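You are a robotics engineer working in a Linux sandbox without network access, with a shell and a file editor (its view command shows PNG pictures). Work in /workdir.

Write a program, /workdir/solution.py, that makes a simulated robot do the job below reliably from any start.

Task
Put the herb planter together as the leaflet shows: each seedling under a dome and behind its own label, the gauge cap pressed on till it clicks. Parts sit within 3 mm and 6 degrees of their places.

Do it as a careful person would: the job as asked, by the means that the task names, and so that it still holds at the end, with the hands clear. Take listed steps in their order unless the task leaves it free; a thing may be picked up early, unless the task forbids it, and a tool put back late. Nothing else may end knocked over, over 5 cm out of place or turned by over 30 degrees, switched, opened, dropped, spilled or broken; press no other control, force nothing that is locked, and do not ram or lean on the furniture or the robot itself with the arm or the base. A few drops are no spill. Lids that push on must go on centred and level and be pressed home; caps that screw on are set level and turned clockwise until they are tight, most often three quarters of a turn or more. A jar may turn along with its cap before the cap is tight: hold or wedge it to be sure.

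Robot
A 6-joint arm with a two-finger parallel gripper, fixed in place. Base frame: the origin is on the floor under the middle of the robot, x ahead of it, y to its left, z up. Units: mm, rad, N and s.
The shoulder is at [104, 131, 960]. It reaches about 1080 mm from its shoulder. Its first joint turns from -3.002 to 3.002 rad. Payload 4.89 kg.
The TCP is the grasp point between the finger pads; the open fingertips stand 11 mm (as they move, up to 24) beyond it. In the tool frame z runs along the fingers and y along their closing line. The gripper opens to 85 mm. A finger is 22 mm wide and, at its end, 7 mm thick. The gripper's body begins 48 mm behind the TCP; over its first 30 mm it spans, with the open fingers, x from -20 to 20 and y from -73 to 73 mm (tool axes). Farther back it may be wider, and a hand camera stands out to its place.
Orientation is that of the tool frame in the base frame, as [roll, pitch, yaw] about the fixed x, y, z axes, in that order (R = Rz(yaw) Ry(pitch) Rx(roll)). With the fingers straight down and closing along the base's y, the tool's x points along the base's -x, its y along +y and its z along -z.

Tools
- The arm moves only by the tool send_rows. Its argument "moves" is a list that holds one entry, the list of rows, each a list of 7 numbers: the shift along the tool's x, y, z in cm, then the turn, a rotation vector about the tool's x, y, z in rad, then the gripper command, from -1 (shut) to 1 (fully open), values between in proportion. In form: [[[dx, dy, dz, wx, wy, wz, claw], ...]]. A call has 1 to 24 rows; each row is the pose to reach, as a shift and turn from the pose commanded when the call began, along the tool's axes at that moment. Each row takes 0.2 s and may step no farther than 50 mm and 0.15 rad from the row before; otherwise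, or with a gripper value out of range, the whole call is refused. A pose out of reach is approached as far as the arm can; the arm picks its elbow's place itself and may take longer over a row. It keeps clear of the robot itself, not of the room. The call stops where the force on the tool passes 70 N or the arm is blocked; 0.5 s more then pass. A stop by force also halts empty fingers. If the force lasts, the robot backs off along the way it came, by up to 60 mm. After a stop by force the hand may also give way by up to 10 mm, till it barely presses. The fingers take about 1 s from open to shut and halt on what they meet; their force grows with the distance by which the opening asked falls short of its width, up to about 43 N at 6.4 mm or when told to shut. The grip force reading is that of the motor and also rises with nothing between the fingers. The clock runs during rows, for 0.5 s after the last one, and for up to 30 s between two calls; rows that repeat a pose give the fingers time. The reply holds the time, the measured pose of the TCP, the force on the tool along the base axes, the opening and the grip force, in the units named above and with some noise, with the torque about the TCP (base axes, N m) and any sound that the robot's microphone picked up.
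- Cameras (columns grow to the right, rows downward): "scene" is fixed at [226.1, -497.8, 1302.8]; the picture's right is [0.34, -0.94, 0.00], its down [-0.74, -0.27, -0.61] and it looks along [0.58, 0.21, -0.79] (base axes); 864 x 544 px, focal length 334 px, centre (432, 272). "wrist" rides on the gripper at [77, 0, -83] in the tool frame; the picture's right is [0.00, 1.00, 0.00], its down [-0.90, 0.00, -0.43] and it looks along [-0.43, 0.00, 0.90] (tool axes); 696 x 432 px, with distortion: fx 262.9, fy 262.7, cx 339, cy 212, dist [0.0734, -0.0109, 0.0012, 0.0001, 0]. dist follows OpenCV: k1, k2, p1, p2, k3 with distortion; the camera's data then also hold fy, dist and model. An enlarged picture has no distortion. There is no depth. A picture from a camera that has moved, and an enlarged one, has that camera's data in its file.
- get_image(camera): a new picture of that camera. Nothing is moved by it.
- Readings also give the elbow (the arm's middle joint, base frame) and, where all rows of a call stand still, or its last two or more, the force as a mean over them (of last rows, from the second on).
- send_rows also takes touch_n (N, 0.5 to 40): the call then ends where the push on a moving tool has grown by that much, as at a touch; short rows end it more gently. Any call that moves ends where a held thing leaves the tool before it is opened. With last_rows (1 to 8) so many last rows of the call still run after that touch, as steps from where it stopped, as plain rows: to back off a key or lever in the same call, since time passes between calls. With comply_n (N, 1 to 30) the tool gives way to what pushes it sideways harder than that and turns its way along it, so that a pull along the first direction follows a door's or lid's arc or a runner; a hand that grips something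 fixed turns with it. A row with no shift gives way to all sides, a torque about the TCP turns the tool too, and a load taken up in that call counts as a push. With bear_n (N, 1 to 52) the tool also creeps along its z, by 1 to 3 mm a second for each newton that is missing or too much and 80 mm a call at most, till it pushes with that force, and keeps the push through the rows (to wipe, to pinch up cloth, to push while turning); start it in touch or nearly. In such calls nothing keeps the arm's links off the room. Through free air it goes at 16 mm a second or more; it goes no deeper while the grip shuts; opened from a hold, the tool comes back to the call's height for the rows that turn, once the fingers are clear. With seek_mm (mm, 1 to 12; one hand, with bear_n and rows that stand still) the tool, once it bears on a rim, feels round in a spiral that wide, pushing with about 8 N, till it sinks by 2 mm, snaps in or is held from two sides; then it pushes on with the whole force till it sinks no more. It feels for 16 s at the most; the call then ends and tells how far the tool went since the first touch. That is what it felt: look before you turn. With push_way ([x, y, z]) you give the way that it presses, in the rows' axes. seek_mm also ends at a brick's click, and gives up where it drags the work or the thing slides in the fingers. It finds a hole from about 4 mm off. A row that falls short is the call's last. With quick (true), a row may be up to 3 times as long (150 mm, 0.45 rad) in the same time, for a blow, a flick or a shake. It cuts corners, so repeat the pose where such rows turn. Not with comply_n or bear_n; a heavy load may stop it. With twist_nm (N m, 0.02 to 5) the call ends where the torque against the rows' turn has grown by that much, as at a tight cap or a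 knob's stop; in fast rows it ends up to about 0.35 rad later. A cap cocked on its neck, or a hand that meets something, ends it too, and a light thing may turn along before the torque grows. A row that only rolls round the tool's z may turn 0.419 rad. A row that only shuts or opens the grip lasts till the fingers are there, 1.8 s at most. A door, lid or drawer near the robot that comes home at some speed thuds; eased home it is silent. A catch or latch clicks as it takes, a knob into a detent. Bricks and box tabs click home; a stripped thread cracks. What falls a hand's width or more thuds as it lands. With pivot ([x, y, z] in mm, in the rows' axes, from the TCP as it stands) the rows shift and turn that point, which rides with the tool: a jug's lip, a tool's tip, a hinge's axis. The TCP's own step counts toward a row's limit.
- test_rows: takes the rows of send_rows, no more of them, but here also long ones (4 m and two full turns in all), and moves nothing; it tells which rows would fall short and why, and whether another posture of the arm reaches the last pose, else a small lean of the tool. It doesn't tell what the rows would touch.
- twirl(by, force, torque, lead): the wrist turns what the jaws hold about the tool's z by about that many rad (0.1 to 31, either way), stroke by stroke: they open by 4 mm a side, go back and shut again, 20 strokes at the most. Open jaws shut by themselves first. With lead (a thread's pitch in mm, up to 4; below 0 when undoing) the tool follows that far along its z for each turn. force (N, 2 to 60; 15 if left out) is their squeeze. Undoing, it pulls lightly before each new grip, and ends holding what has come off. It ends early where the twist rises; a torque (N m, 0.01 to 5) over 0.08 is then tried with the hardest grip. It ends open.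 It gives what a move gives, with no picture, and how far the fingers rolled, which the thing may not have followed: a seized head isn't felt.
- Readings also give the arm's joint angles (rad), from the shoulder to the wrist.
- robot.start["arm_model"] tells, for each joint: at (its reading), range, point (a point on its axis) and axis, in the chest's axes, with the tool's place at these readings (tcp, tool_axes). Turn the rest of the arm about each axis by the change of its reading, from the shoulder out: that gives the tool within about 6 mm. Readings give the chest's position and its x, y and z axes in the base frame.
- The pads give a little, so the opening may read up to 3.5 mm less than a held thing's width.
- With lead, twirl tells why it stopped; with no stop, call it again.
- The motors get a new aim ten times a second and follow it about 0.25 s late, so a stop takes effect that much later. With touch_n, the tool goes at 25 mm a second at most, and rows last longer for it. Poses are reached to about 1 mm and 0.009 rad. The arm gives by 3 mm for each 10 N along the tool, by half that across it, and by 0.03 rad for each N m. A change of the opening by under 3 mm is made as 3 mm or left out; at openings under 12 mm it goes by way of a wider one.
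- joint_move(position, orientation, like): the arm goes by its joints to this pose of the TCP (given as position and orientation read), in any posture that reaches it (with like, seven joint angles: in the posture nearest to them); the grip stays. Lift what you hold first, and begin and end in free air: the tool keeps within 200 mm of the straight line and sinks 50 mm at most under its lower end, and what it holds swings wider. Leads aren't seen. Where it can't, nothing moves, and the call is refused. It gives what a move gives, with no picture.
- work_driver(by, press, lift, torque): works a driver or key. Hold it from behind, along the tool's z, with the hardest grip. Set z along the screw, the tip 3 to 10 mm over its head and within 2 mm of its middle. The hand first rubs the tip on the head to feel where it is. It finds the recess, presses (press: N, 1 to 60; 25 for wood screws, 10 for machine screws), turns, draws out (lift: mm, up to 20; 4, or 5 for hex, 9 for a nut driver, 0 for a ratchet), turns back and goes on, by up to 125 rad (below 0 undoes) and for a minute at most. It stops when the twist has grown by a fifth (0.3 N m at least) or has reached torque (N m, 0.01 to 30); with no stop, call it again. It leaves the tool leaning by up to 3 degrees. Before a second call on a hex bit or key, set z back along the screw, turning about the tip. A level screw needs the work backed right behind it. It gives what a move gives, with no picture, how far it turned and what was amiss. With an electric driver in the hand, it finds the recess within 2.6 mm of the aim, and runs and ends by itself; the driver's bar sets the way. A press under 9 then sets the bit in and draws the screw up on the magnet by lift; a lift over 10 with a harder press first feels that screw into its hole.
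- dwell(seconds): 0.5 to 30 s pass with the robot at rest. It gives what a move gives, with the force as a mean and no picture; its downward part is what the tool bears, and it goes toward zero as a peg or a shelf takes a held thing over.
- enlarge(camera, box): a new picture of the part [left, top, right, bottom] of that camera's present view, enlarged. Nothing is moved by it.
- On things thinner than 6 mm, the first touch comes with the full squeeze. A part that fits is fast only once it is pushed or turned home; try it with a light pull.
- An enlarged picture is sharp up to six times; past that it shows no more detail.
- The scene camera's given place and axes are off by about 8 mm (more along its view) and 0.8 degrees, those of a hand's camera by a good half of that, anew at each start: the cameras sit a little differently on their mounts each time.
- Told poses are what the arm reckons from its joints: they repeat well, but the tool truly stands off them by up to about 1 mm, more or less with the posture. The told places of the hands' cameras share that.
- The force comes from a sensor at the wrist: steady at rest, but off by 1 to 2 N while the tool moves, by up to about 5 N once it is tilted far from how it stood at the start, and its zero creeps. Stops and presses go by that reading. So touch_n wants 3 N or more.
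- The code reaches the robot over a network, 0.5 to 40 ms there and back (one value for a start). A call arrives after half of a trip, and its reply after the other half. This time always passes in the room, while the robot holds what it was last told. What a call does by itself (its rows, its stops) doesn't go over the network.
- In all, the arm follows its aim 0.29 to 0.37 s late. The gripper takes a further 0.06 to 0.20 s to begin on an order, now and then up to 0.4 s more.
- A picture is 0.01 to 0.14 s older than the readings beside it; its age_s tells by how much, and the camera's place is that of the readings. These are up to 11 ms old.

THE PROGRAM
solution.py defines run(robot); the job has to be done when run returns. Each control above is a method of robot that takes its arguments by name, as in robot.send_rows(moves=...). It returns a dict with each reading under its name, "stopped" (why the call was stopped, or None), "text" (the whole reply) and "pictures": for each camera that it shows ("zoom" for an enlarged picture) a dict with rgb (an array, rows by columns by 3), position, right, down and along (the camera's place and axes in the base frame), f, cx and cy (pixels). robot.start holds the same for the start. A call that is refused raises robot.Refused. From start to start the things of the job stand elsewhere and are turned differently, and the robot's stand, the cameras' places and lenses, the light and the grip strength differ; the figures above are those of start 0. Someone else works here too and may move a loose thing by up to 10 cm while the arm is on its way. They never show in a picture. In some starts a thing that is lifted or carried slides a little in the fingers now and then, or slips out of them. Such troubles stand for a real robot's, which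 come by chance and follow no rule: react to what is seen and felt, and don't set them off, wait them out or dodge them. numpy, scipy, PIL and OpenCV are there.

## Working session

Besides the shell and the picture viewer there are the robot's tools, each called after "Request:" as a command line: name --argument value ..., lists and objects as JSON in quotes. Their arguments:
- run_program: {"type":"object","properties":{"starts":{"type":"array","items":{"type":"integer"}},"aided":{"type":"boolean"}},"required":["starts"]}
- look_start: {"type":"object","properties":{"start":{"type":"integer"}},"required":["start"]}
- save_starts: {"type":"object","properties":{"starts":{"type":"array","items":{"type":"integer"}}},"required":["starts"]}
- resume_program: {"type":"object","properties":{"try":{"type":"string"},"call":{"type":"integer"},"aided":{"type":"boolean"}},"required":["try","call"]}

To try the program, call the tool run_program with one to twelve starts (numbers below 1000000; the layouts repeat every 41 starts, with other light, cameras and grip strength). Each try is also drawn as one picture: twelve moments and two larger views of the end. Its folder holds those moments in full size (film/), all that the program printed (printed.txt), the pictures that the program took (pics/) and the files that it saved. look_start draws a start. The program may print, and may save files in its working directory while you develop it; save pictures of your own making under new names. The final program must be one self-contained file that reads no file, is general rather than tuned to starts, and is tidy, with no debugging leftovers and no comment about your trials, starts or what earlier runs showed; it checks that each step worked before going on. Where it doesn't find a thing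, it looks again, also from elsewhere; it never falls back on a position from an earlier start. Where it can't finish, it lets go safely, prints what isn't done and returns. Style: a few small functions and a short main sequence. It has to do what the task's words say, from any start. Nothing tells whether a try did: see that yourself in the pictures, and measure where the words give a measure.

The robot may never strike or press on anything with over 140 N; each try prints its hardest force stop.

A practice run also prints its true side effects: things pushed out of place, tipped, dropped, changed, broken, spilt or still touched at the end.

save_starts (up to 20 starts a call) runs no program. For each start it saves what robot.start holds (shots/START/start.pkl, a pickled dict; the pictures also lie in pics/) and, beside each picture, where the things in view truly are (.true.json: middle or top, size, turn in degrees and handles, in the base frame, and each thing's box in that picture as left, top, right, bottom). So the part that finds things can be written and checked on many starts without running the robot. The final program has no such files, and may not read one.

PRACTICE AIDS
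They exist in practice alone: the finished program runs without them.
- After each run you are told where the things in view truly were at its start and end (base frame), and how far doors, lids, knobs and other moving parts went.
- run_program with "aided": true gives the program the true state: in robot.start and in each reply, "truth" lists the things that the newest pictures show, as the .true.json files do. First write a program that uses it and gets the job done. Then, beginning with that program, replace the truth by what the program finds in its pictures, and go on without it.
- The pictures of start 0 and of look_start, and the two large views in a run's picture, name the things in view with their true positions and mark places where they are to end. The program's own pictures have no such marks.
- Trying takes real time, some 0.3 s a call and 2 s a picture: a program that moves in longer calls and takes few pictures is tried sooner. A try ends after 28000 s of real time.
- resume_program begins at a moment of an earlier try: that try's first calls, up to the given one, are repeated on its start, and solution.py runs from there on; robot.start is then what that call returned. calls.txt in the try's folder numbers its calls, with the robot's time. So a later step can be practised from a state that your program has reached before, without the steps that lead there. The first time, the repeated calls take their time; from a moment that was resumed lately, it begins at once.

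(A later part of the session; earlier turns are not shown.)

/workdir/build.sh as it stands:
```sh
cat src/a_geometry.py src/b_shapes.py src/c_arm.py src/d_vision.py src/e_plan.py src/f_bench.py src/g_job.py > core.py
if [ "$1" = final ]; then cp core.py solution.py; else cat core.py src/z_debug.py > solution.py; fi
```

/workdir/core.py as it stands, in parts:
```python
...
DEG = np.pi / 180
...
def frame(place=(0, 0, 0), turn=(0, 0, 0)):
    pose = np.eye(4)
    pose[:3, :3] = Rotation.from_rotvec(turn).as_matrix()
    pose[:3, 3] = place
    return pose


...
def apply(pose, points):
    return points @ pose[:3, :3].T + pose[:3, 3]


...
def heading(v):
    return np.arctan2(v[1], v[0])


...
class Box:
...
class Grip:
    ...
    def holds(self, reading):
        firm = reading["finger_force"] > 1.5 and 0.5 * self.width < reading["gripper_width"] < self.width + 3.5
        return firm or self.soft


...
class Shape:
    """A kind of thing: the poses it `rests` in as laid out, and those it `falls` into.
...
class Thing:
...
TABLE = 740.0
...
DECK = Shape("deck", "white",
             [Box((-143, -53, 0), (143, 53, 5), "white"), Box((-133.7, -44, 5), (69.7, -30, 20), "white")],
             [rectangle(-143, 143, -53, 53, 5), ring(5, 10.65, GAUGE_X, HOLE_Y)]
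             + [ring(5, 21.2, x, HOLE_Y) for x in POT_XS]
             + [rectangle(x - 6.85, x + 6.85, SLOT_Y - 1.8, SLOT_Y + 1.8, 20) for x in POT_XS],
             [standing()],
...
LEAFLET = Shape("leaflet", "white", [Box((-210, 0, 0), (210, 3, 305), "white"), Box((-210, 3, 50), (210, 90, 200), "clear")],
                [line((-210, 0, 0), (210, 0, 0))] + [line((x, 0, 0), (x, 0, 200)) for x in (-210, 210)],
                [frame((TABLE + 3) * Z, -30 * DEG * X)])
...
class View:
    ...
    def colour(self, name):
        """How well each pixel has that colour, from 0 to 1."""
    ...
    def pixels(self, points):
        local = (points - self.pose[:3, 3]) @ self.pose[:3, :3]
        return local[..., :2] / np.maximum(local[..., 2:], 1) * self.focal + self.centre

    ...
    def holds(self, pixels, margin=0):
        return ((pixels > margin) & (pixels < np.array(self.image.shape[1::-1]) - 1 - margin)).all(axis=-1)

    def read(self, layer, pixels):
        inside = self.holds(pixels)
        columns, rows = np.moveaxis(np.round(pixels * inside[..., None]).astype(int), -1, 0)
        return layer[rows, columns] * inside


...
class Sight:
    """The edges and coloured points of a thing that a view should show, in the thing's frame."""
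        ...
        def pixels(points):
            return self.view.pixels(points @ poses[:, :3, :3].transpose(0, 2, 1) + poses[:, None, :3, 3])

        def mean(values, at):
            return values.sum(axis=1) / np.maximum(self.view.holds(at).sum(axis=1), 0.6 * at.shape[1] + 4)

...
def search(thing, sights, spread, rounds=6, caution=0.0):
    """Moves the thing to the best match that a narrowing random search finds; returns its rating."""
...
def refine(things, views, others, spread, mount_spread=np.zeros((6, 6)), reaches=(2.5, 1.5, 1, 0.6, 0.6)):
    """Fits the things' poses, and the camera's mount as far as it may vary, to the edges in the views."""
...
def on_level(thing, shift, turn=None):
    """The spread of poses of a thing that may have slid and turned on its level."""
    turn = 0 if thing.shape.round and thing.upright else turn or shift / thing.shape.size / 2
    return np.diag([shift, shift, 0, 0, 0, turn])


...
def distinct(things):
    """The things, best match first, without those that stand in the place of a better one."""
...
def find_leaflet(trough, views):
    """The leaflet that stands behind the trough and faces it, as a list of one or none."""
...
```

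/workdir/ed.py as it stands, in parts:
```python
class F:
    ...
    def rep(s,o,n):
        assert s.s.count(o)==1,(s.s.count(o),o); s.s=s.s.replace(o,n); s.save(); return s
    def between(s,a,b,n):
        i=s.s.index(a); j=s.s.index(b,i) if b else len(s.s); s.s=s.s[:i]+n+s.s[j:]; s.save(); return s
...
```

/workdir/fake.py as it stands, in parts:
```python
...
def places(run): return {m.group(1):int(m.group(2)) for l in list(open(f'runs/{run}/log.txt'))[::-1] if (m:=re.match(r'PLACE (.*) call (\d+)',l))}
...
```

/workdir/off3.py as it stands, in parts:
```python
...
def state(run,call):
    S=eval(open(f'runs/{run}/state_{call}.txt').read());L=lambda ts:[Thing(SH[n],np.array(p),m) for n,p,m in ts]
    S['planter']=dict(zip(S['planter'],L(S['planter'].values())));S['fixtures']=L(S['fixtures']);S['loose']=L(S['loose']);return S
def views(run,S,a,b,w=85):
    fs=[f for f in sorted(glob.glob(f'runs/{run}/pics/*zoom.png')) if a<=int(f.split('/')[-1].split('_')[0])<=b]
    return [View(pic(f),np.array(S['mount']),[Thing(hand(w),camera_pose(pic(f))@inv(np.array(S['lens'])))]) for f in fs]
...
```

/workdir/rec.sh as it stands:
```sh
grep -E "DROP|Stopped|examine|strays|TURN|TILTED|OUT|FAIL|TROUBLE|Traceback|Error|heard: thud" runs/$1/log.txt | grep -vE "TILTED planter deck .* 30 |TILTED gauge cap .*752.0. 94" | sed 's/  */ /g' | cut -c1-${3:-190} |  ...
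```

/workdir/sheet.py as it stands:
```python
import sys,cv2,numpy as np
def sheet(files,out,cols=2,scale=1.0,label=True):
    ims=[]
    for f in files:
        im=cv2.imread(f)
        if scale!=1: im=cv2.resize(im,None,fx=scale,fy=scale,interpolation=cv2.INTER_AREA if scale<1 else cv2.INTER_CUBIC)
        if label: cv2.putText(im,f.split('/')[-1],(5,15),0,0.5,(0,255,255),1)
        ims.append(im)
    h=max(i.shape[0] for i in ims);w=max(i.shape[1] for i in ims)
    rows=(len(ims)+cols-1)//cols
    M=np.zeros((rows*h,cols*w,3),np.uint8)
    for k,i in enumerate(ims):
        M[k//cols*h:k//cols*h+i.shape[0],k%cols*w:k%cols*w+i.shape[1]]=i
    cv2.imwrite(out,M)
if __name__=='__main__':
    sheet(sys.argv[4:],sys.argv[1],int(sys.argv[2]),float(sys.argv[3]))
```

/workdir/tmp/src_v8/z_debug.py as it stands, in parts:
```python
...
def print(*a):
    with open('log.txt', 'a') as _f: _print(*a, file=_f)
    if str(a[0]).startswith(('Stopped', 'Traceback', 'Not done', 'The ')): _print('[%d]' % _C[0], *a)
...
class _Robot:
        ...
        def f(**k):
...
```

```bash
cd /workdir && for f in runs/0[45]*/log.txt; do grep -H -B3 "slipped out" $f 2>/dev/null | grep "left the tool\|left the" | sed 's/  */ /g' | cut -c1-150; done | head -40; echo; for s in 19 21 23 24 25 26; do echo "== $s"; sh rec.sh 055_start$s 40 150 | grep -v "^ examine\|^ strays"; done
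```

```text
runs/042_start0/log.txt- [381] stop: row 5: the held thing left the tool; the [ 450.8 -499. 852.7] [0.1, -0.1, 0.8] 0.0
runs/042_start3/log.txt- [46] stop: row 5: the held thing left the tool; the [ 613.4 -159.1 820.4] [0.0, -0.2, -0.3] 0.0
runs/042_start3/log.txt- [216] stop: row 6: the held thing left the tool; the [ 554.1 -506.7 926.1] [-0.2, -0.2, 0.1] 0.0
runs/042_start3/log.txt- [513] stop: row 9: the held thing left the tool; the [ 546. -525.5 917.5] [0.0, -0.3, 0.2] 0.0
runs/042_start8/log.txt- [309] stop: row 5: the held thing left the tool; the [ 392.3 -607.9 877.7] [0.4, 0.8, 0.1] 0.0
runs/048_start16/log.txt- [1373] stop: row 4: the held thing left the tool; the [ 496.4 -617.8 953.1] [-1.1, -1.8, -0.4] 0.0
runs/048_start9/log.txt- [559] stop: row 4: the held thing left the tool; the [ 297.5 -483.4 975.7] [-0.7, -0.2, -0.9] 0.0
runs/053_start42/log.txt- [313] stop: row 4: the held thing left the tool; the [ 418. -632.1 953.8] [0.0, -0.3, -0.3] 0.0
runs/053_start46/log.txt- [313] stop: row 4: the held thing left the tool; the [ 483.2 -606. 951.5] [0.1, -0.5, -0.4] 0.0
runs/053_start62/log.txt- [443] stop: row 5: the held thing left the tool; the [ 467.6 -639.1 853.6] [-0.5, 0.7, 0.1] 0.0
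runs/054_start68/log.txt- [48] stop: row 5: the held thing left the tool; the [ 575.3 -326.7 860.5] [-0.2, 0.1, -0.2] 0.0
runs/054_start68/log.txt- [415] stop: row 5: the held thing left the tool; the [ 389.2 -575.5 876.9] [0.1, 0.6, -0.5] 0.0
runs/055_start18/log.txt- [241] stop: row 3: the held thing left the tool; the [952.3 66.4 912.9] [-0.2, -0.2, -0.2] 48.5
runs/055_start19/log.txt- [157] stop: row 4: the held thing left the tool; the [ 933.3 -189.2 916.4] [-1.7, -1.5, -0.3] 48.5
runs/055_start19/log.txt- [650] stop: row 5: the held thing left the tool; the [ 387.5 -579.7 851.7] [-0.7, -0.9, -0.9] 0.0
runs/055_start21/log.txt- [595] stop: row 5: the held thing left the tool; the [ 466.1 -639.2 851.3] [-0.7, 0.8, 0.1] 0.0
runs/055_start23/log.txt- [691] stop: row 5: the held thing left the tool; the [ 468.5 -650.6 853. ] [-0.3, 0.5, 0.2] 0.0

== 19
 track pot [808.4 -67.5 740. ] moved [0.7 0.4 0. ] m0.00 #12 FAIL ERR [-44.5 -49.5] 0.0 tilt 0
Stopped short, as the pot is not where it was.
 DROP injected right pot 290 call 156
 [157] heard: thud
 TROUBLE the pot slipped out of the fingers
Stopped short, as the pot slipped out of the fingers.
 TILTED planter pot [1068.0, -175.0, 762.0] 77 -115.0 [720.0, 805.0]
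 TURN ABOUT pot
Stopped short, as no grasp reaches the pot.
 TURN ABOUT pot
Stopped short, as no grasp reaches the pot.
Stopped: SKIP right pot
Stopped: SKIP chive seedling
Stopped: SKIP right dome
 DROP injected purple basil seedling 290 call 345
 hold foot(tool) [0. 0.] [0. 0. 0.] turn [-0. 0. 0.] m0.47 w 31.3 #39 FAIL ERR [-52.3 -47.5] 60.6 tilt 0
 TROUBLE the purple basil seedling is not seen in the fingers
Stopped short, as the purple basil seedling is not seen in the fingers.
== 21
 DROP injected left pot 280 call 65
 TROUBLE the pot slipped out of the fingers
Stopped short, as the pot slipped out of the fingers.
 TILTED planter pot [815.0, -294.0, 816.0] 51 -112.0 [772.0, 860.0]
 DROP injected gauge tube 270 call 291
 DROP injected middle dome 190 call 413
 [414] heard: thud
 TROUBLE the dome slipped out of the fingers
Stopped short, as the dome slipped out of the fingers.
 TILTED seedling dome [443.0, -508.0, 764.0] 90 -52.0 [731.0, 797.0]
 track pot [ 771.2 -342.7 757. ] moved [-1.9 1.4 0. ] m0.02 #77 FAIL ERR [0.3 0.4] -0.0 tilt 0
 TROUBLE the pot is not where it was
Stopped short, as the pot is not where it was.
 TILTED seedling dome [444.0, -504.0, 763.0] 90 -51.0 [730.0, 797.0]
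 TURN ABOUT dome
Stopped short, as no grasp reaches the dome.
Stopped: SKIP middle dome
Stopped short, as the basil label slipped out of the fingers.
== 23
 track pot [ 870.6 -313.2 739.7] moved [-0.3 -0.6 0. ] m0.00 #10 FAIL ERR [21.8 58.9] -0.3 tilt 0
Stopped short, as the pot is not where it was.
 DROP injected basil seedling 80 call 244
 hold foot(tool) [-1. 0.] [0. 0. 0.] turn [ 0. -0. 0.] m0.39 w 32.1 #33 FAIL ERR [-143.3 -40. ] 76.7 tilt 0
 TROUBLE the basil seedling is not seen in the fingers
Stopped short, as the basil seedling is not seen in the fingers.
 DROP injected gauge cap 230 call 453
 DROP injected right dome 300 call 545
 [546] heard: thud
 TROUBLE the dome slipped out of the fingers
Stopped short, as the dome slipped out of the fingers.
 TILTED seedling dome [704.0, -528.0, 764.0] 90 -112.0 [733.0, 794.0]
 DROP injected basil label 120 call 640
== 24
 DROP injected left pot 120 call 65
 [66] heard: thud
 TROUBLE the pot slipped out of the fingers
Stopped short, as the pot slipped out of the fingers.
 TILTED planter pot [786.0, -285.0, 762.0] 77 -57.0 [719.0, 806.0]
 DROP injected middle pot 120 call 144
 [145] heard: thud
 TROUBLE the pot slipped out of the fingers
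Stopped short, as the pot slipped out of the fingers.
 track pot [1052. -180.4 739.6] moved [0.4 0.8 0. ] m0.00 #27 FAIL ERR [ 82.9 -22.4] -0.4 tilt 1
Stopped short, as the pot is not where it was.
 DROP injected basil seedling 160 call 300
 [301] heard: thud
 hold foot(tool) [-5. 0.] [0. 0. 0.] turn [ 0. -0. -0.] m0.42 w 31.6 #38 FAIL ERR [-86.4 -12.4] 81.2 tilt 0
 TROUBLE the basil seedling is not seen in the fingers
Stopped short, as the basil seedling is not seen in the fingers.
 DROP injected middle dome 260 call 573
 [574] heard: thud
== 25
 track trough [ 596.2 -354.3 740. ] -134.91 moved [ 1.1 -1.1 0. ] m0.03 #4 FAIL 
 TROUBLE the trough is not where it was
Stopped short, as the trough is not where it was.
 DROP injected right pot 50 call 301
 [302] heard: thud
 TROUBLE the pot slipped out of the fingers
Stopped short, as the pot slipped out of the fingers.
 DROP injected purple basil seedling 190 call 480
 [481] heard: thud
 hold foot(tool) [-1. 0.] [0. 0. 0.] turn [-0. -0. -0.] m0.54 w 31.8 #47 FAIL ERR [-46.4 -49.9] 60.7 tilt 0
 TROUBLE the purple basil seedling is not seen in the fingers
Stopped short, as the purple basil seedling is not seen in the fingers.
 DROP injected gauge tube 140 call 652
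 TURN ABOUT gauge cap
== 26
 track pot [ 882.8 -172.1 740. ] moved [0.7 0.3 0. ] m0.00 #7 FAIL ERR [84. 10.9] 0.0 tilt 0
Stopped short, as the pot is not where it was.
 DROP injected chive seedling 180 call 258
 [259] heard: thud
 hold foot(tool) [-14. 0.] [0. 0. 0.] turn [0. 0. 0.] m0.52 w 30.5 #42 FAIL ERR [-52.5 -49.1] 60.2 tilt 0
 TROUBLE the chive seedling is not seen in the fingers
Stopped short, as the chive seedling is not seen in the fingers.
 TURN ABOUT chive seedling
Stopped short, as no grasp reaches the chive seedling.
 TURN ABOUT chive seedling
Stopped short, as no grasp reaches the chive seedling.
Stopped: SKIP chive seedling
 TILTED chive seedling [1163.0, -240.0, 756.0] 91 -154.0 [733.0, 779.0]
 DROP injected gauge float 220 call 423
 TROUBLE the gauge float slipped out of the fingers
Stopped short, as the gauge float slipped out of the fingers.
 TURN ABOUT gauge float
Stopped short, as no grasp reaches the gauge float.
```

```bash
cd /workdir && sed 's/  */ /g' runs/055_start21/log.txt | grep -v '^ >' | cut -c1-200 | grep -n -A42 "DROP injected middle dome"; sed 's/  */ /g' runs/055_start25/log.txt | grep -v '^ >' | cut -c1-200 | head -24; ls runs/055_start21/d07* runs/055_start25/d00*
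```

```text
137: DROP injected middle dome 190 call 413
138- [414] heard: thud
139- TROUBLE the dome slipped out of the fingers
140-Stopped short, as the dome slipped out of the fingers.
141- TILTED seedling dome [443.0, -508.0, 764.0] 90 -52.0 [731.0, 797.0]
142- strays dome call 439 112s [ 445. -509. 762.]/0.31 [ 650. -447. 806.]/0.14 [1087. -473. 777.]/0.23 [ 845. -285. 826.]/0.21 [ 747. -440. 838.]/0.29
143- examine dome [ 444.6 -508.7 762.2] m0.31 -> [ 444. -508.1 762.8] tilt 90 m0.33 #72 52s ERR [ 1. -0.1] 31.8 tilt 90
144-survey 266s mount [-0.6 0.3 -6.2] [-0.4 6.4 -8.7]
145-PLACE middle dome call 447 t 846.5
146- examine dome [ 444. -508.1 762.8] m0.33 -> [ 444. -508. 763.] tilt 90 m0.33 #73 42s ERR [1. 0.] 32.1 tilt 90
147- track dome [ 473. -484.7 763.1] moved [0. 0.3 0. ] m0.36 #74 ERR [1. 0.4] 32.1 tilt 90
148- track dome [ 472.6 -484.8 763.1] moved [-0.4 -0.1 0. ] m0.32 #75 ERR [0.6 0.2] 32.1 tilt 90
149- tilt -65 roll 1.11 w 15.1 f 43.0
150- INSERT call 463
151- hold foot(tool) [-5.1 -0.7 2.8] turn [ 0.1 -3.1 -0.3] m0.17 w 15.1 #76 ERR [ 3. -1.7] 4.3 tilt 1
152- track pot [ 771.2 -342.7 757. ] moved [-1.9 1.4 0. ] m0.02 #77 FAIL ERR [0.3 0.4] -0.0 tilt 0
153- TROUBLE the pot is not where it was
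154-Stopped short, as the pot is not where it was.
155- TILTED seedling dome [444.0, -504.0, 763.0] 90 -51.0 [730.0, 797.0]
156- strays dome call 501 98s [ 847. -294. 829.]/0.22 [ 446. -505. 762.]/0.29 [ 726. -394. 813.]/0.27 [ 791. -385. 859.]/0.29 [ 454. -495. 772.]/0.12
157- examine dome [ 791.2 -384.9 858.8] m0.29 -> [ 788.2 -410.9 831. ] tilt 106 m0.21 #78 52s ERR [ -34.8 -118.9] 34.2 tilt 0
158- examine dome [ 726.4 -393.7 813. ] m0.27 -> [ 773.5 -429.3 817.5] tilt 115 m0.26 #79 35s ERR [ -49.5 -137.3] 26.0 tilt 0
159-survey 303s mount [-0.6 0.3 -6.2] [-0.4 6.4 -8.7]
160-PLACE middle dome call 517 t 1005.1
161- examine dome [ 773.5 -429.3 817.5] m0.26 -> [ 767.6 -435.5 822.6] tilt 105 m0.29 #80 44s ERR [ -55.4 -143.5] 24.9 tilt 0
162- TURN ABOUT dome
163-Stopped short, as no grasp reaches the dome.
164-Stopped: SKIP middle dome
165-survey 76s mount [-0.6 0.3 -6.2] [-0.4 6.4 -8.7]
166-PLACE right dome call 550 t 1083.7
167- examine dome [ 361.3 -559.6 777. ] m0.48 -> [ 361. -559.4 776.4] tilt 0 m0.49 #81 46s ERR [ 1. -0.4] -0.6 tilt 0
168- track dome [ 360.8 -559.4 739.4] moved [-0.2 0. 0. ] m0.47 #82 ERR [ 0.8 -0.3] -0.6 tilt 0
169- track dome [ 360.9 -559.3 739.4] moved [0. 0.1 0. ] m0.44 #83 ERR [ 0.8 -0.3] -0.6 tilt 0
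170- tilt 0 roll 0.02 w 15.1 f 38.8
171- INSERT call 566
172- hold foot(tool) [ 0.8 -1.5 0.7] turn [0.9 0.5 0.1] m0.40 w 15.1 #84 ERR [ 0.7 -0.6] -0.9 tilt 1
173- track pot [ 720. -393.7 757. ] moved [-1. -0.7 0. ] m0.68 #85 ERR [ 0. -0.8] 0.0 tilt 0
174- [573] stop: row 11: touch as was asked; the commande [ 720.6 -394.3 902.6] [-0.4, 0.9, -0.3] 15.1
175- [576] stop: row 9: touch as was asked; the commanded [ 719.4 -392.5 895.8] [-0.1, -0.2, 1.0] 15.1
176- in at [-0.5 1.2 -1.4] seat [ 720. -393.7 807. ] [-0.1, -0.2, 1.0]
177- track dome [ 719.7 -392.3 807. ] moved [-0.3 1.4 0. ] m0.54 #86 ERR [ 0.7 -0.3] 0.0 tilt 0
178-PLACE basil label call 579 t 1158.0
179- examine basil label [ 467.3 -639.5 774. ] m0.45 -> [ 466.7 -639.6 773.5] tilt 1 m0.58 #87 35s ERR [ 0.7 -0.6] -0.5 tilt 0
 TILTED gauge cap [375.0, -435.0, 752.0] 94 151.0 [734.0, 770.0]
survey 671s mount [ 4.8 1.7 -2.5] [-0.5 1.7 0.1]
PLACE deck call 87 t 160.5
 track deck [ 484.3 -255.8 740. ] -138.91 moved [-0.1 0. 0. ] m0.81 #1 ERR [1.3 0.2] 0.0 tilt 0
 track deck [ 484.4 -256. 740. ] -138.85 moved [ 0.1 -0.1 0. ] m0.83 #2 ERR [1.4 0. ] 0.0 tilt 0
 tilt 0 roll -1.52 w 14.0 f 33.6
 INSERT call 95
 hold foot(tool) [ 0.4 -0.2 -0.7] turn [ 0.3 -0. -0.1] m0.80 w 14.0 #3 ERR [0.2 0.6] 1.2 tilt 0
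 track trough [ 596.2 -354.3 740. ] -134.91 moved [ 1.1 -1.1 0. ] m0.03 #4 FAIL 
 TROUBLE the trough is not where it was
Stopped short, as the trough is not where it was.
 [106] stop: row 5: touch as was asked; the commanded [ 464. -224.5 771.9] [0.8, -0.5, 0.1] 14.0
 strays deck call 133 306s [ 431. -303. 750.]/0.41 [ 539. -208. 750.]/0.49 [ 200. -764. 748.]/0.00 [ 447. -290. 825.]/0.17 [ 144. -644. 780.]/0.00
 examine deck [ 485.3 -255.8 750. ] m0.81 -> [ 484.7 -255.8 750.6] tilt 0 m0.82 #5 88s ERR [0.7 0.2] 0.6 tilt 0
 strays deck call 165 268s [ 431. -303. 750.]/0.42 [ 539. -208. 750.]/0.44 [ 391. -380. 829.]/0.24 [ 600. -361. 783.]/0.08 [ 189. -701. 810.]/0.07
 examine deck [ 485.2 -255.8 750. ] m0.82 -> [ 484.8 -255.7 750.3] tilt 0 m0.82 #6 95s ERR [0.8 0.3] 0.3 tilt 0
 strays deck call 197 184s [ 431. -303. 750.]/0.41 [ 521. -245. 801.]/0.40 [ 206. -697. 822.]/0.08 [ 438. -297. 814.]/0.11 [ 154. -595. 814.]/0.41
 examine deck [ 485.3 -255.8 750. ] m0.80 -> [ 484.8 -255.9 750.4] tilt 0 m0.82 #7 103s ERR [0.8 0.1] 0.4 tilt 0
survey 1414s mount [ 4.8 1.7 -2.5] [-0.5 1.7 0.1]
PLACE deck call 205 t 471.5
 examine deck [ 484.8 -255.9 750.4] m0.82 -> [ 484.7 -255.7 750.4] tilt 0 m0.82 #8 92s ERR [0.7 0.3] 0.4 tilt 0
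 track deck [ 484.7 -255.9 740.4] -138.60 moved [ 0. -0.2 0. ] m0.82 #9 ERR [0.7 0.1] 0.4 tilt 0
 track deck [ 485. -255.9 740.4] -138.59 moved [0.3 0. 0. ] m0.83 #10 ERR [0.9 0.1] 0.4 tilt 0
 tilt 0 roll -1.53 w 14.0 f 33.7
runs/055_start21/d070_dome.jpg
runs/055_start21/d071_dome.jpg
runs/055_start21/d072_exam_dome.jpg
runs/055_start21/d073_exam_dome.jpg
runs/055_start21/d074_dome.jpg
runs/055_start21/d075_dome.jpg
runs/055_start21/d076_held.jpg
runs/055_start21/d077_pot.jpg
runs/055_start21/d078_exam_dome.jpg
runs/055_start21/d079_exam_dome.jpg
runs/055_start25/d001_deck.jpg
runs/055_start25/d002_deck.jpg
runs/055_start25/d003_held.jpg
runs/055_start25/d004_trough.jpg
runs/055_start25/d005_exam_deck.jpg
runs/055_start25/d006_exam_deck.jpg
runs/055_start25/d007_exam_deck.jpg
runs/055_start25/d008_exam_deck.jpg
runs/055_start25/d009_deck.jpg
```

```bash
cd /workdir && python sheet.py tmp/s.png 2 0.8 runs/055_start25/d004_trough.jpg runs/055_start25/d003_held.jpg runs/055_start21/d077_pot.jpg runs/055_start21/d076_held.jpg; sed 's/  */ /g' runs/055_start25/log.txt | cut -c1-200 | sed -n 1,22p; python - <<'E'
import ast
S=eval(open('/workdir/runs/055_start25/state_87.txt').read())
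print([f[0] for f in S['fixtures']], S['upset'])
E
sed 's/  */ /g' runs/055_start25/log.txt | grep "track trough"
```

```text
 TILTED gauge cap [375.0, -435.0, 752.0] 94 151.0 [734.0, 770.0]
survey 671s mount [ 4.8 1.7 -2.5] [-0.5 1.7 0.1]
 > deck [ 484.5 -255.8 750. ] -139.0 0.80
 > pot [795.1 -98.9 769. ] 0.0 0.73
 > pot [837.5 -17.9 769. ] 0.0 0.73
 > pot [ 655.1 -133.9 769. ] 0.0 0.71
 > gauge tube [ 494.7 -621. 794. ] 0.0 0.65
 > chive seedling [930.9 -96.5 792. ] 0.0 0.56
 > basil seedling [ 883.1 -151.1 789. ] 0.0 0.51
 > basil label [ 367.5 -631.7 774. ] -148.6 0.56
 > purple basil seedling [ 835.5 -204.8 789. ] 0.0 0.53
 > purple basil label [ 496.1 -554.4 774. ] -148.4 0.49
 > dome [ 273.8 -466.8 777. ] 0.0 0.54
 > dome [ 412.5 -486.3 777. ] 0.0 0.52
 > dome [ 330.5 -551.4 777. ] 0.0 0.53
 > gauge float [ 426.3 -662.1 802.6] 0.0 0.51
 > gauge cap [ 376.7 -434.9 751.7] 51.3 lying 0.45
 > chive label [ 431.7 -593.4 774. ] -148.5 0.37
 > trough [ 595.1 -353.2 774.6] -135.0 0.74
PLACE deck call 87 t 160.5
 track deck [ 484.3 -255.8 740. ] -138.91 moved [-0.1 0. 0. ] m0.81 #1 ERR [1.3 0.2] 0.0 tilt 0
 track deck [ 484.4 -256. 740. ] -138.85 moved [ 0.1 -0.1 0. ] m0.83 #2 ERR [1.4 0. ] 0.0 tilt 0
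['tray', 'board'] False
 track trough [ 596.2 -354.3 740. ] -134.91 moved [ 1.1 -1.1 0. ] m0.03 #4 FAIL 
 track trough [ 598. -356.1 740. ] -134.91 moved [ 0.2 -0.2 0. ] m0.74 #12 
```

View /workdir/tmp/s.png

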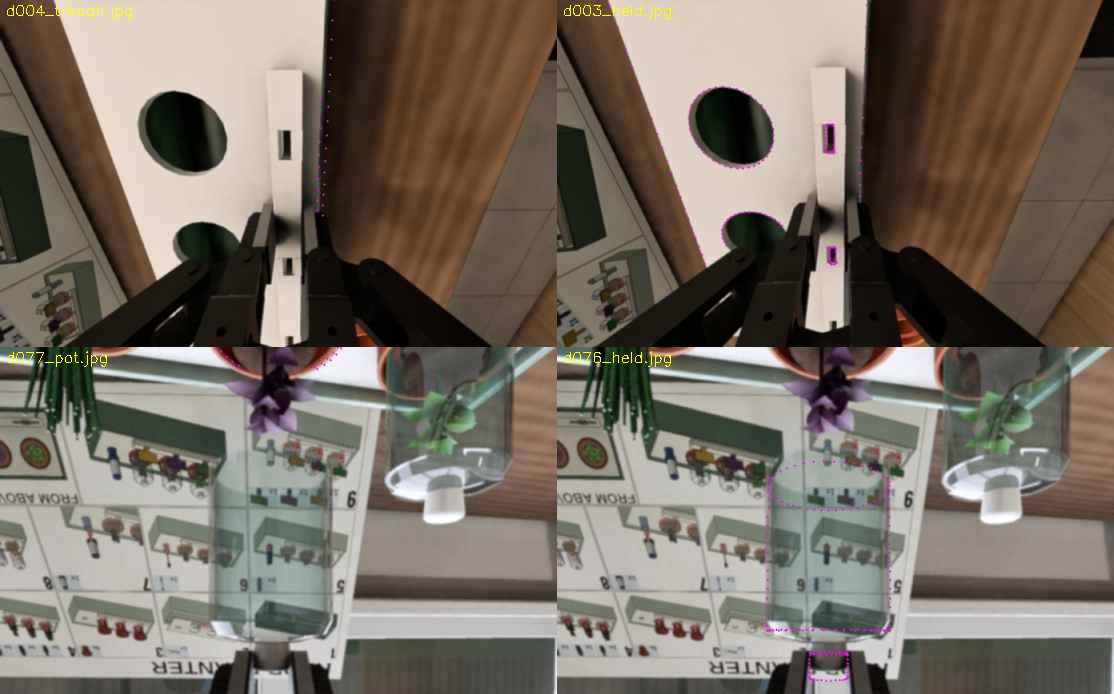

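```bash
cd /workdir && cat fake.py off3.py | head -120; ls runs/055_start25/pics | head -50 | tr '\n' ' '
```

```text
import core, sys, glob, re, time, traceback
from off3 import *
np.set_printoptions(precision=1, suppress=True, linewidth=200)
class Fake:
    class Refused(Exception): pass
    def __init__(s, aim, b): s.T=aim.copy(); s.b=b; s.w=85; s.start=s.read(); s.n=0
    def read(s): return dict(position=s.T[:3,3].copy(), orientation=Rotation.from_matrix(s.T[:3,:3]).as_euler('xyz'), gripper_width=s.w, finger_force=20, stopped=None, text='', ft_force=[0,0,0])
    def send_rows(s, moves, **k):
        r=moves[0][-1]; s.T=s.T@frame(np.array(r[:3])*10, r[3:6]); s.w=(r[6]+1)*42.5; s.n+=1
        return s.read()
Grip.holds=lambda s,r: True
Bench.look=lambda *a,**k: None
Bench.track=lambda *a,**k: None
core.measure_hold=lambda *a,**k: None
LOG=[]
def settle(bench, part, seat=None):
    return 1
core.examine=settle
def load(run,call):
    S=state(run,call); b=Bench.__new__(Bench); b.robot=Fake(np.array(S['aim']),b); b.arm=Arm(b.robot); b.lens=np.array(S['lens'])
    b.planter,b.fixtures,b.loose=S['planter'],{t.shape:t for t in S['fixtures']},S['loose']; b.held=b.grasp=None; b.upset=False; b.tried=[]
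    return b
def places(run): return {m.group(1):int(m.group(2)) for l in list(open(f'runs/{run}/log.txt'))[::-1] if (m:=re.match(r'PLACE (.*) call (\d+)',l))}
if __name__=='__main__':
    for run,call in (('048_start16',212),('048_start16',516)):
        b=load(run,call); step=[s for s in STEPS if s.name=={212:'right pot',516:'gauge float'}[call]][0]
        try: place(b,step); print('ok')
        except Trouble as e:
            tb=traceback.extract_tb(sys.exc_info()[2]); print(e,[(t.name,t.line[:70]) for t in tb[1:]]); print(b.arm.aim)
from core import *
import json,glob,re,time
def pic(f):
    p=json.load(open(f[:-4]+'.json'));p['rgb']=cv2.imread(f)[...,::-1];return p
SH={v.name: v for v in [TROUGH, DECK, LEAFLET, TRAY, BOARD, POT, TUBE, FLOAT, CAP, DOME] + SEEDLINGS + LABELS}
def state(run,call):
    S=eval(open(f'runs/{run}/state_{call}.txt').read());L=lambda ts:[Thing(SH[n],np.array(p),m) for n,p,m in ts]
    S['planter']=dict(zip(S['planter'],L(S['planter'].values())));S['fixtures']=L(S['fixtures']);S['loose']=L(S['loose']);return S
def views(run,S,a,b,w=85):
    fs=[f for f in sorted(glob.glob(f'runs/{run}/pics/*zoom.png')) if a<=int(f.split('/')[-1].split('_')[0])<=b]
    return [View(pic(f),np.array(S['mount']),[Thing(hand(w),camera_pose(pic(f))@inv(np.array(S['lens'])))]) for f in fs]
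def ortho(V,pose,half=(150,100),k=2.5):
    v=min(V,key=lambda v:norm(v.pixels(pose[:3,3])-np.array(v.image.shape[1::-1])*(0.5,0.35)))
    xs,ys=np.meshgrid(np.arange(-half[0],half[0],1/k),-np.arange(-half[1],half[1],1/k))
    im=cv2.remap(v.image,v.pixels(apply(pose,np.dstack([xs,ys,0*xs]))).astype(np.float32),None,cv2.INTER_CUBIC).clip(0,255).astype(np.uint8)
    for x in range(-150,151,25): cv2.line(im,(int((x+half[0])*k),0),(int((x+half[0])*k),8+8*(x%50==0)),(255,0,255))
    for y in range(-100,101,25): cv2.line(im,(0,int((half[1]-y)*k)),(8+8*(y%50==0),int((half[1]-y)*k)),(255,0,255))
    return im
000_scene.json 000_scene.png 000_wrist.json 000_wrist.png 002_zoom.json 002_zoom.png 005_zoom.json 005_zoom.png 007_zoom.json 007_zoom.png 010_zoom.json 010_zoom.png 012_zoom.json 012_zoom.png 015_zoom.json 015_zoom.png 018_zoom.json 018_zoom.png 020_zoom.json 020_zoom.png 023_zoom.json 023_zoom.png 025_zoom.json 025_zoom.png 027_zoom.json 027_zoom.png 030_zoom.json 030_zoom.png 032_zoom.json 032_zoom.png 034_zoom.json 034_zoom.png 037_zoom.json 037_zoom.png 039_zoom.json 039_zoom.png 041_zoom.json 041_zoom.png 044_zoom.json 044_zoom.png 046_zoom.json 046_zoom.png 050_zoom.json 050_zoom.png 052_zoom.json 052_zoom.png 055_zoom.json 055_zoom.png 057_zoom.json 057_zoom.png 
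```

```bash
cd /workdir && cat > tmp/lf.py <<'E'
from off3 import *
np.set_printoptions(precision=2, suppress=True, linewidth=200)
S=state('055_start25',87); V=views('055_start25',S,18,46)[-12:]
ims=[]
for v in V[8:12]:
    im=np.clip(v.image,0,255).astype(np.uint8); c=(v.colour('white')*255).astype(np.uint8)
    ims.append(np.hstack([cv2.resize(im,(480,300)),cv2.resize(np.dstack([c]*3),(480,300))]))
    print(v.hsv[20:80].reshape(-1,3).mean(0))
cv2.imwrite('tmp/s.png',np.vstack(ims)[...,::-1])
t=S['planter']['trough']
print([(l.middle,l.match) for l in find_leaflet(t,V)])
E
python tmp/lf.py
```

```text
[39.99  0.36  0.54]
[47.85  0.43  0.57]
[56.14  0.4   0.42]
[43.38  0.47  0.43]
[]
```

View /workdir/tmp/s.png

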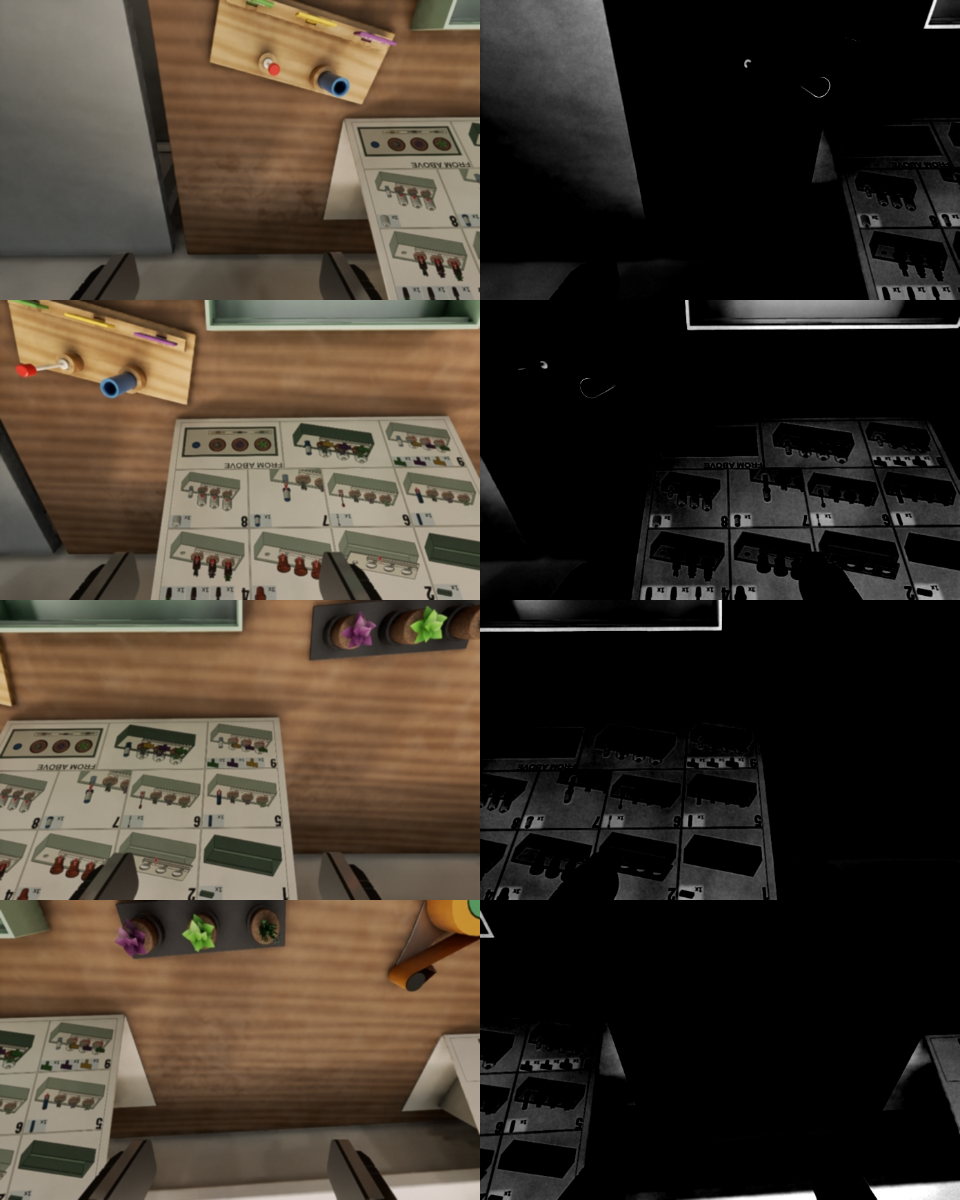

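```bash
cd /workdir && cat > tmp/wb.py <<'E'
from off3 import *
import fake,sys
np.set_printoptions(precision=2, suppress=True, linewidth=200)
for d in sorted(glob.glob('runs/05[345]_*')):
    run=d.split('/')[1]
    try: call=fake.places(run)['deck']; S=state(run,call)
    except Exception as e: print(run,'-'); continue
    deck=[t for t in S['loose'] if t.shape is DECK][0]
    V=views(run,S,0,min(call,46)); out=[]
    for v in V[:6]:
        s=Sight(deck,v,[]); at=v.pixels(apply(deck.pose,s.paint)); at=at[v.holds(at,3)]
        if len(at)>30:
            c=np.median(v.image[at[:,1].round().astype(int),at[:,0].round().astype(int)],axis=0); out.append(c)
    out=np.array(out); lf=[t for t in S['fixtures'] if t.shape is LEAFLET]; L=[]
    if lf:
        for v in V[6:]:
            at=v.pixels(apply(lf[0].pose,Sight(lf[0],v,[]).paint)); at=at[v.holds(at,3)]
            if len(at)>30: h=v.hsv[at[:,1].round().astype(int),at[:,0].round().astype(int)]; L.append([np.percentile(h[:,1],30),np.percentile(h[:,2],70)])
        rel=inv(S['planter']['trough'].pose)@lf[0].pose
    print(run,np.median(out,axis=0).round(),np.median(out/out[:,1:2],axis=0),(out/out[:,1:2]).std(0)[::2], 'leaf',np.median(L,axis=0) if L else '', '%.2f'%lf[0].match if lf else '', rel[:2,3].round() if lf else '', round(heading(rel[:3,0])/DEG) if lf else '')
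E
python tmp/wb.py
```

```text
053_start42 [233. 235. 234.] [0.99 1.   0.99] [0. 0.] leaf [0.06 0.64] 0.79 [ 24. 222.] 5
053_start44 [240. 236. 239.] [1.01 1.   1.01] [0.01 0.01] leaf [0.02 0.66] 0.74 [ -8. 229.] -5
053_start46 [242. 242. 239.] [1.   1.   0.99] [0. 0.] leaf [0.1  0.71] 0.73 [ 50. 195.] -8
053_start48 [231. 236. 241.] [0.98 1.   1.02] [0. 0.] leaf [0.03 0.69] 0.78 [-99. 194.] 4
053_start49 [229. 226. 218.] [1.01 1.   0.97] [0.   0.01] leaf [0.12 0.77] 0.41 [ 89. 209.] -12
053_start56 [210. 230. 240.] [0.91 1.   1.05] [0.   0.01] leaf [0.07 0.72] 0.86 [-112.  196.] 7
053_start59 [240. 244. 241.] [0.98 1.   0.99] [0.01 0.  ] leaf [0.08 0.74] 0.79 [ 76. 212.] -8
053_start60 -
053_start61 [209. 207. 203.] [1.01 1.   0.98] [0. 0.] leaf [0.09 0.63] 0.73 [ -0. 214.] -1
053_start62 [238. 249. 252.] [0.96 1.   1.01] [0.02 0.01] leaf [0.05 0.75] 0.75 [ 66. 170.] 10
053_start63 [234. 227. 225.] [1.03 1.   0.99] [0. 0.] leaf [0.08 0.77] 0.75 [-11. 194.] 1
053_start64 [240. 237. 230.] [1.01 1.   0.97] [0.   0.01] leaf [0.1  0.69] 0.67 [ 50. 198.] -5
054_start50 [235. 233. 225.] [1.01 1.   0.97] [0.   0.01] leaf [0.09 0.8 ] 0.80 [ 26. 206.] -12
054_start51 [216. 218. 214.] [0.99 1.   0.98] [0.   0.01] leaf [0.08 0.67] 0.67 [  5. 209.] 1
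054_start52 [227. 221. 218.] [1.03 1.   0.99] [0. 0.] leaf  0.14 [ 11. 348.] -16
054_start60 [248. 244. 240.] [1.02 1.   0.98] [0.01 0.  ] leaf [0.07 0.8 ] 0.76 [-124.  194.] -2
054_start61 [209. 207. 203.] [1.01 1.   0.99] [0.   0.01] leaf [0.09 0.65] 0.71 [  0. 214.] -1
054_start65 [242. 234. 231.] [1.03 1.   0.99] [0.01 0.01] leaf [0.13 0.63] 0.13 [-48. 248.] 5
054_start66 [234. 231. 224.] [1.02 1.   0.97] [0.01 0.01] leaf [0.12 0.8 ] 0.79 [  3. 171.] 0
054_start67 [231. 236. 238.] [0.98 1.   1.01] [0.01 0.  ] leaf [0.05 0.66] 0.75 [-51. 149.] 5
054_start68 [221. 227. 230.] [0.97 1.   1.01] [0. 0.] leaf [0.02 0.75] 0.76 [ 48. 218.] -2
054_start69 [230. 230. 224.] [1.   1.   0.97] [0. 0.] leaf [0.07 0.75] 0.68 [ 34. 190.] 2
054_start70 [235. 229. 225.] [1.02 1.   0.98] [0. 0.] leaf [0.08 0.79] 0.34 [-66. 227.] -2
054_start71 [226. 229. 231.] [0.98 1.   1.  ] [0. 0.] leaf [0.05 0.78] 0.74 [ 59. 206.] 8
055_start18 [207. 209. 212.] [0.99 1.   1.01] [0. 0.] leaf [0.04 0.76] 0.81 [ 77. 210.] -8
055_start19 [240. 243. 239.] [0.98 1.   1.  ] [0.01 0.01] leaf [0.03 0.8 ] 0.71 [-123.  196.] -3
055_start21 [230. 232. 238.] [0.99 1.   1.02] [0.   0.01] leaf [0.05 0.69] 0.79 [ 66. 170.] 10
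055_start23 [216. 216. 210.] [1.   1.   0.98] [0. 0.] leaf [0.05 0.6 ] 0.72 [ 50. 197.] -5
055_start24 [233. 241. 243.] [0.97 1.   1.  ] [0.01 0.  ] leaf [0.03 0.77] 0.81 [-54. 191.] 0
055_start25 [218. 206. 194.] [1.06 1.   0.95] [0.   0.01] leaf    
055_start26 [254. 253. 249.] [1.   1.   0.98] [0.   0.02] leaf [0.11 0.83] 0.69 [-52. 149.] 5
055_start29 [235. 235. 234.] [1. 1. 1.] [0. 0.] leaf [0.07 0.77] 0.83 [-69. 205.] -1
```

```bash
cd /workdir && cp -r src tmp/src_v9 && cat ed.py && python - <<'E'
from ed import F
F('d_vision').rep('"white": (0, 360, 0.001, 0.14, 0.55, 9)}', '"white": (0, 360, 0.001, 0.14, 0.55, 9),\n           "paper": (0, 360, 0.001, 0.24, 0.36, 9)}')
F('b_shapes').rep('LEAFLET = Shape("leaflet", "white", [Box((-210, 0, 0), (210, 3, 305), "white")', 'LEAFLET = Shape("leaflet", "paper", [Box((-210, 0, 0), (210, 3, 305), "paper")')
E
sh build.sh; cat > tmp/wb2.py <<'E'
from off3 import *
import fake,sys
np.set_printoptions(precision=2, suppress=True, linewidth=200)
for d in sorted(glob.glob('runs/05[345]_*'))[int(sys.argv[1])::2]:
    run=d.split('/')[1]
    try: call=fake.places(run)['deck']; S=state(run,call)
    except Exception as e: continue
    V=views(run,S,0,min(call,46))[6:18]
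    t=S['planter']['trough']; L=find_leaflet(t,V)
    old=[x for x in S['fixtures'] if x.shape is LEAFLET]
    print(run,[( (inv(t.pose)@l.pose)[:2,3].round(), round(l.match,2)) for l in L], [((inv(t.pose)@l.pose)[:2,3].round(), round(l.match,2)) for l in old],flush=True)
E
(python tmp/wb2.py 0 > tmp/o0 2>&1 & python tmp/wb2.py 1 > tmp/o1 2>&1; wait); cat tmp/o0 tmp/o1 | sort | sed 's/array//g; s/np.float64//g'
```

```text
class F:
    def __init__(s,n): s.n='/workdir/src/'+n+'.py'; s.s=open(s.n).read()
    def rep(s,o,n):
        assert s.s.count(o)==1,(s.s.count(o),o); s.s=s.s.replace(o,n); s.save(); return s
    def between(s,a,b,n):
        i=s.s.index(a); j=s.s.index(b,i) if b else len(s.s); s.s=s.s[:i]+n+s.s[j:]; s.save(); return s
    def save(s): open(s.n,'w').write(s.s)
053_start42 [(([ 24., 223.]), (0.82))] [(([ 24., 222.]), 0.79)]
053_start44 [(([ -7., 228.]), (0.83))] [(([ -8., 229.]), 0.74)]
053_start46 [(([257., 166.]), (0.29))] [(([ 50., 195.]), 0.73)]
053_start48 [(([-99., 194.]), (0.73))] [(([-99., 194.]), 0.78)]
053_start49 [] [(([ 89., 209.]), 0.41)]
053_start56 [] [(([-112.,  196.]), 0.86)]
053_start59 [(([260., 187.]), (0.27))] [(([ 76., 212.]), 0.79)]
053_start61 [] [(([ -0., 214.]), 0.73)]
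053_start62 [] [(([ 66., 170.]), 0.75)]
053_start63 [(([-12., 194.]), (0.76))] [(([-11., 194.]), 0.75)]
053_start64 [(([ 51., 198.]), (0.8))] [(([ 50., 198.]), 0.67)]
054_start50 [(([ 25., 206.]), (0.86))] [(([ 26., 206.]), 0.8)]
054_start51 [(([  4., 208.]), (0.75))] [(([  5., 209.]), 0.67)]
054_start52 [] [(([ 11., 348.]), 0.14)]
054_start60 [] [(([-124.,  194.]), 0.76)]
054_start61 [] [(([  0., 214.]), 0.71)]
054_start65 [(([-54., 190.]), (0.82))] [(([-48., 248.]), 0.13)]
054_start66 [(([  3., 171.]), (0.86))] [(([  3., 171.]), 0.79)]
054_start67 [] [(([-51., 149.]), 0.75)]
054_start68 [(([ 50., 219.]), (0.84))] [(([ 48., 218.]), 0.76)]
054_start69 [] [(([ 34., 190.]), 0.68)]
054_start70 [] [(([-66., 227.]), 0.34)]
054_start71 [] [(([ 59., 206.]), 0.74)]
055_start18 [(([284., 183.]), (0.29))] [(([ 77., 210.]), 0.81)]
055_start19 [] [(([-123.,  196.]), 0.71)]
055_start21 [] [(([ 66., 170.]), 0.79)]
055_start23 [(([ 49., 198.]), (0.85))] [(([ 50., 197.]), 0.72)]
055_start24 [] [(([-54., 191.]), 0.81)]
055_start25 [(([  2., 175.]), (0.77))] []
055_start26 [] [(([-52., 149.]), 0.69)]
055_start29 [] [(([-69., 205.]), 0.83)]
```

```bash
cd /workdir && python - <<'E'
from ed import F
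F('f_bench').between('def find_leaflet', 'def find_stands', '''def find_leaflet(trough, views):
    """The leaflet that stands somewhere behind the trough and faces it, as a list of one or none."""
    leaflets = [Thing(LEAFLET, trough.pose @ frame((x, y, -TABLE)) @ LEAFLET.rests[0])
                for x, y in product(range(-225, 226, 75), range(130, 300, 50))]
    for leaflet in leaflets:
        seen = [view for view in views if Sight(leaflet, view, []).shown > 0.3] or views
        search(leaflet, [Sight(leaflet, view, []) for view in seen], on_level(leaflet, 25, 0.12), rounds=7)
        refine([leaflet], seen, [], on_level(leaflet, 10, 0.05), reaches=(6, 3, 1.5))
    return [leaflet for leaflet in distinct(leaflets)[:1] if leaflet.match > 0.4]


''')
E
sh build.sh; (time python tmp/wb2.py 0 > tmp/o0 2>&1 & python tmp/wb2.py 1 > tmp/o1 2>&1; wait); cat tmp/o0 tmp/o1 | sort | sed 's/array//g; s/np.float64//g'
```

```text
053_start42 [(([ 24., 222.]), (0.84))] [(([ 24., 222.]), 0.79)]
053_start44 [(([ -7., 228.]), (0.83))] [(([ -8., 229.]), 0.74)]
053_start46 [(([ 50., 196.]), (0.81))] [(([ 50., 195.]), 0.73)]
053_start48 [(([-98., 194.]), (0.82))] [(([-99., 194.]), 0.78)]
053_start49 [(([ 85., 203.]), (0.8))] [(([ 89., 209.]), 0.41)]
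053_start56 [(([-112.,  196.]), (0.85))] [(([-112.,  196.]), 0.86)]
053_start59 [(([ 76., 211.]), (0.85))] [(([ 76., 212.]), 0.79)]
053_start61 [(([  0., 214.]), (0.84))] [(([ -0., 214.]), 0.73)]
053_start62 [(([ 66., 171.]), (0.75))] [(([ 66., 170.]), 0.75)]
053_start63 [(([-11., 194.]), (0.79))] [(([-11., 194.]), 0.75)]
053_start64 [(([ 51., 198.]), (0.81))] [(([ 50., 198.]), 0.67)]
054_start50 [(([ 26., 206.]), (0.88))] [(([ 26., 206.]), 0.8)]
054_start51 [(([  4., 208.]), (0.82))] [(([  5., 209.]), 0.67)]
054_start52 [(([ 44., 205.]), (0.75))] [(([ 11., 348.]), 0.14)]
054_start60 [(([-124.,  193.]), (0.79))] [(([-124.,  194.]), 0.76)]
054_start61 [(([  0., 214.]), (0.88))] [(([  0., 214.]), 0.71)]
054_start65 [(([-54., 190.]), (0.82))] [(([-48., 248.]), 0.13)]
054_start66 [(([  3., 171.]), (0.86))] [(([  3., 171.]), 0.79)]
054_start67 [(([-52., 149.]), (0.77))] [(([-51., 149.]), 0.75)]
054_start68 [(([ 50., 219.]), (0.84))] [(([ 48., 218.]), 0.76)]
054_start69 [(([ 34., 189.]), (0.84))] [(([ 34., 190.]), 0.68)]
054_start70 [(([-69., 206.]), (0.85))] [(([-66., 227.]), 0.34)]
054_start71 [(([ 59., 206.]), (0.87))] [(([ 59., 206.]), 0.74)]
055_start18 [(([ 76., 210.]), (0.87))] [(([ 77., 210.]), 0.81)]
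055_start19 [(([-124.,  195.]), (0.82))] [(([-123.,  196.]), 0.71)]
055_start21 [(([ 66., 170.]), (0.85))] [(([ 66., 170.]), 0.79)]
055_start23 [(([ 50., 197.]), (0.85))] [(([ 50., 197.]), 0.72)]
055_start24 [(([-53., 191.]), (0.88))] [(([-54., 191.]), 0.81)]
055_start25 [(([  2., 175.]), (0.8))] []
055_start26 [(([-52., 149.]), (0.78))] [(([-52., 149.]), 0.69)]
055_start29 [(([-69., 204.]), (0.87))] [(([-69., 205.]), 0.83)]
real	2m14.174s
user	2m12.049s
sys	0m0.314s
```

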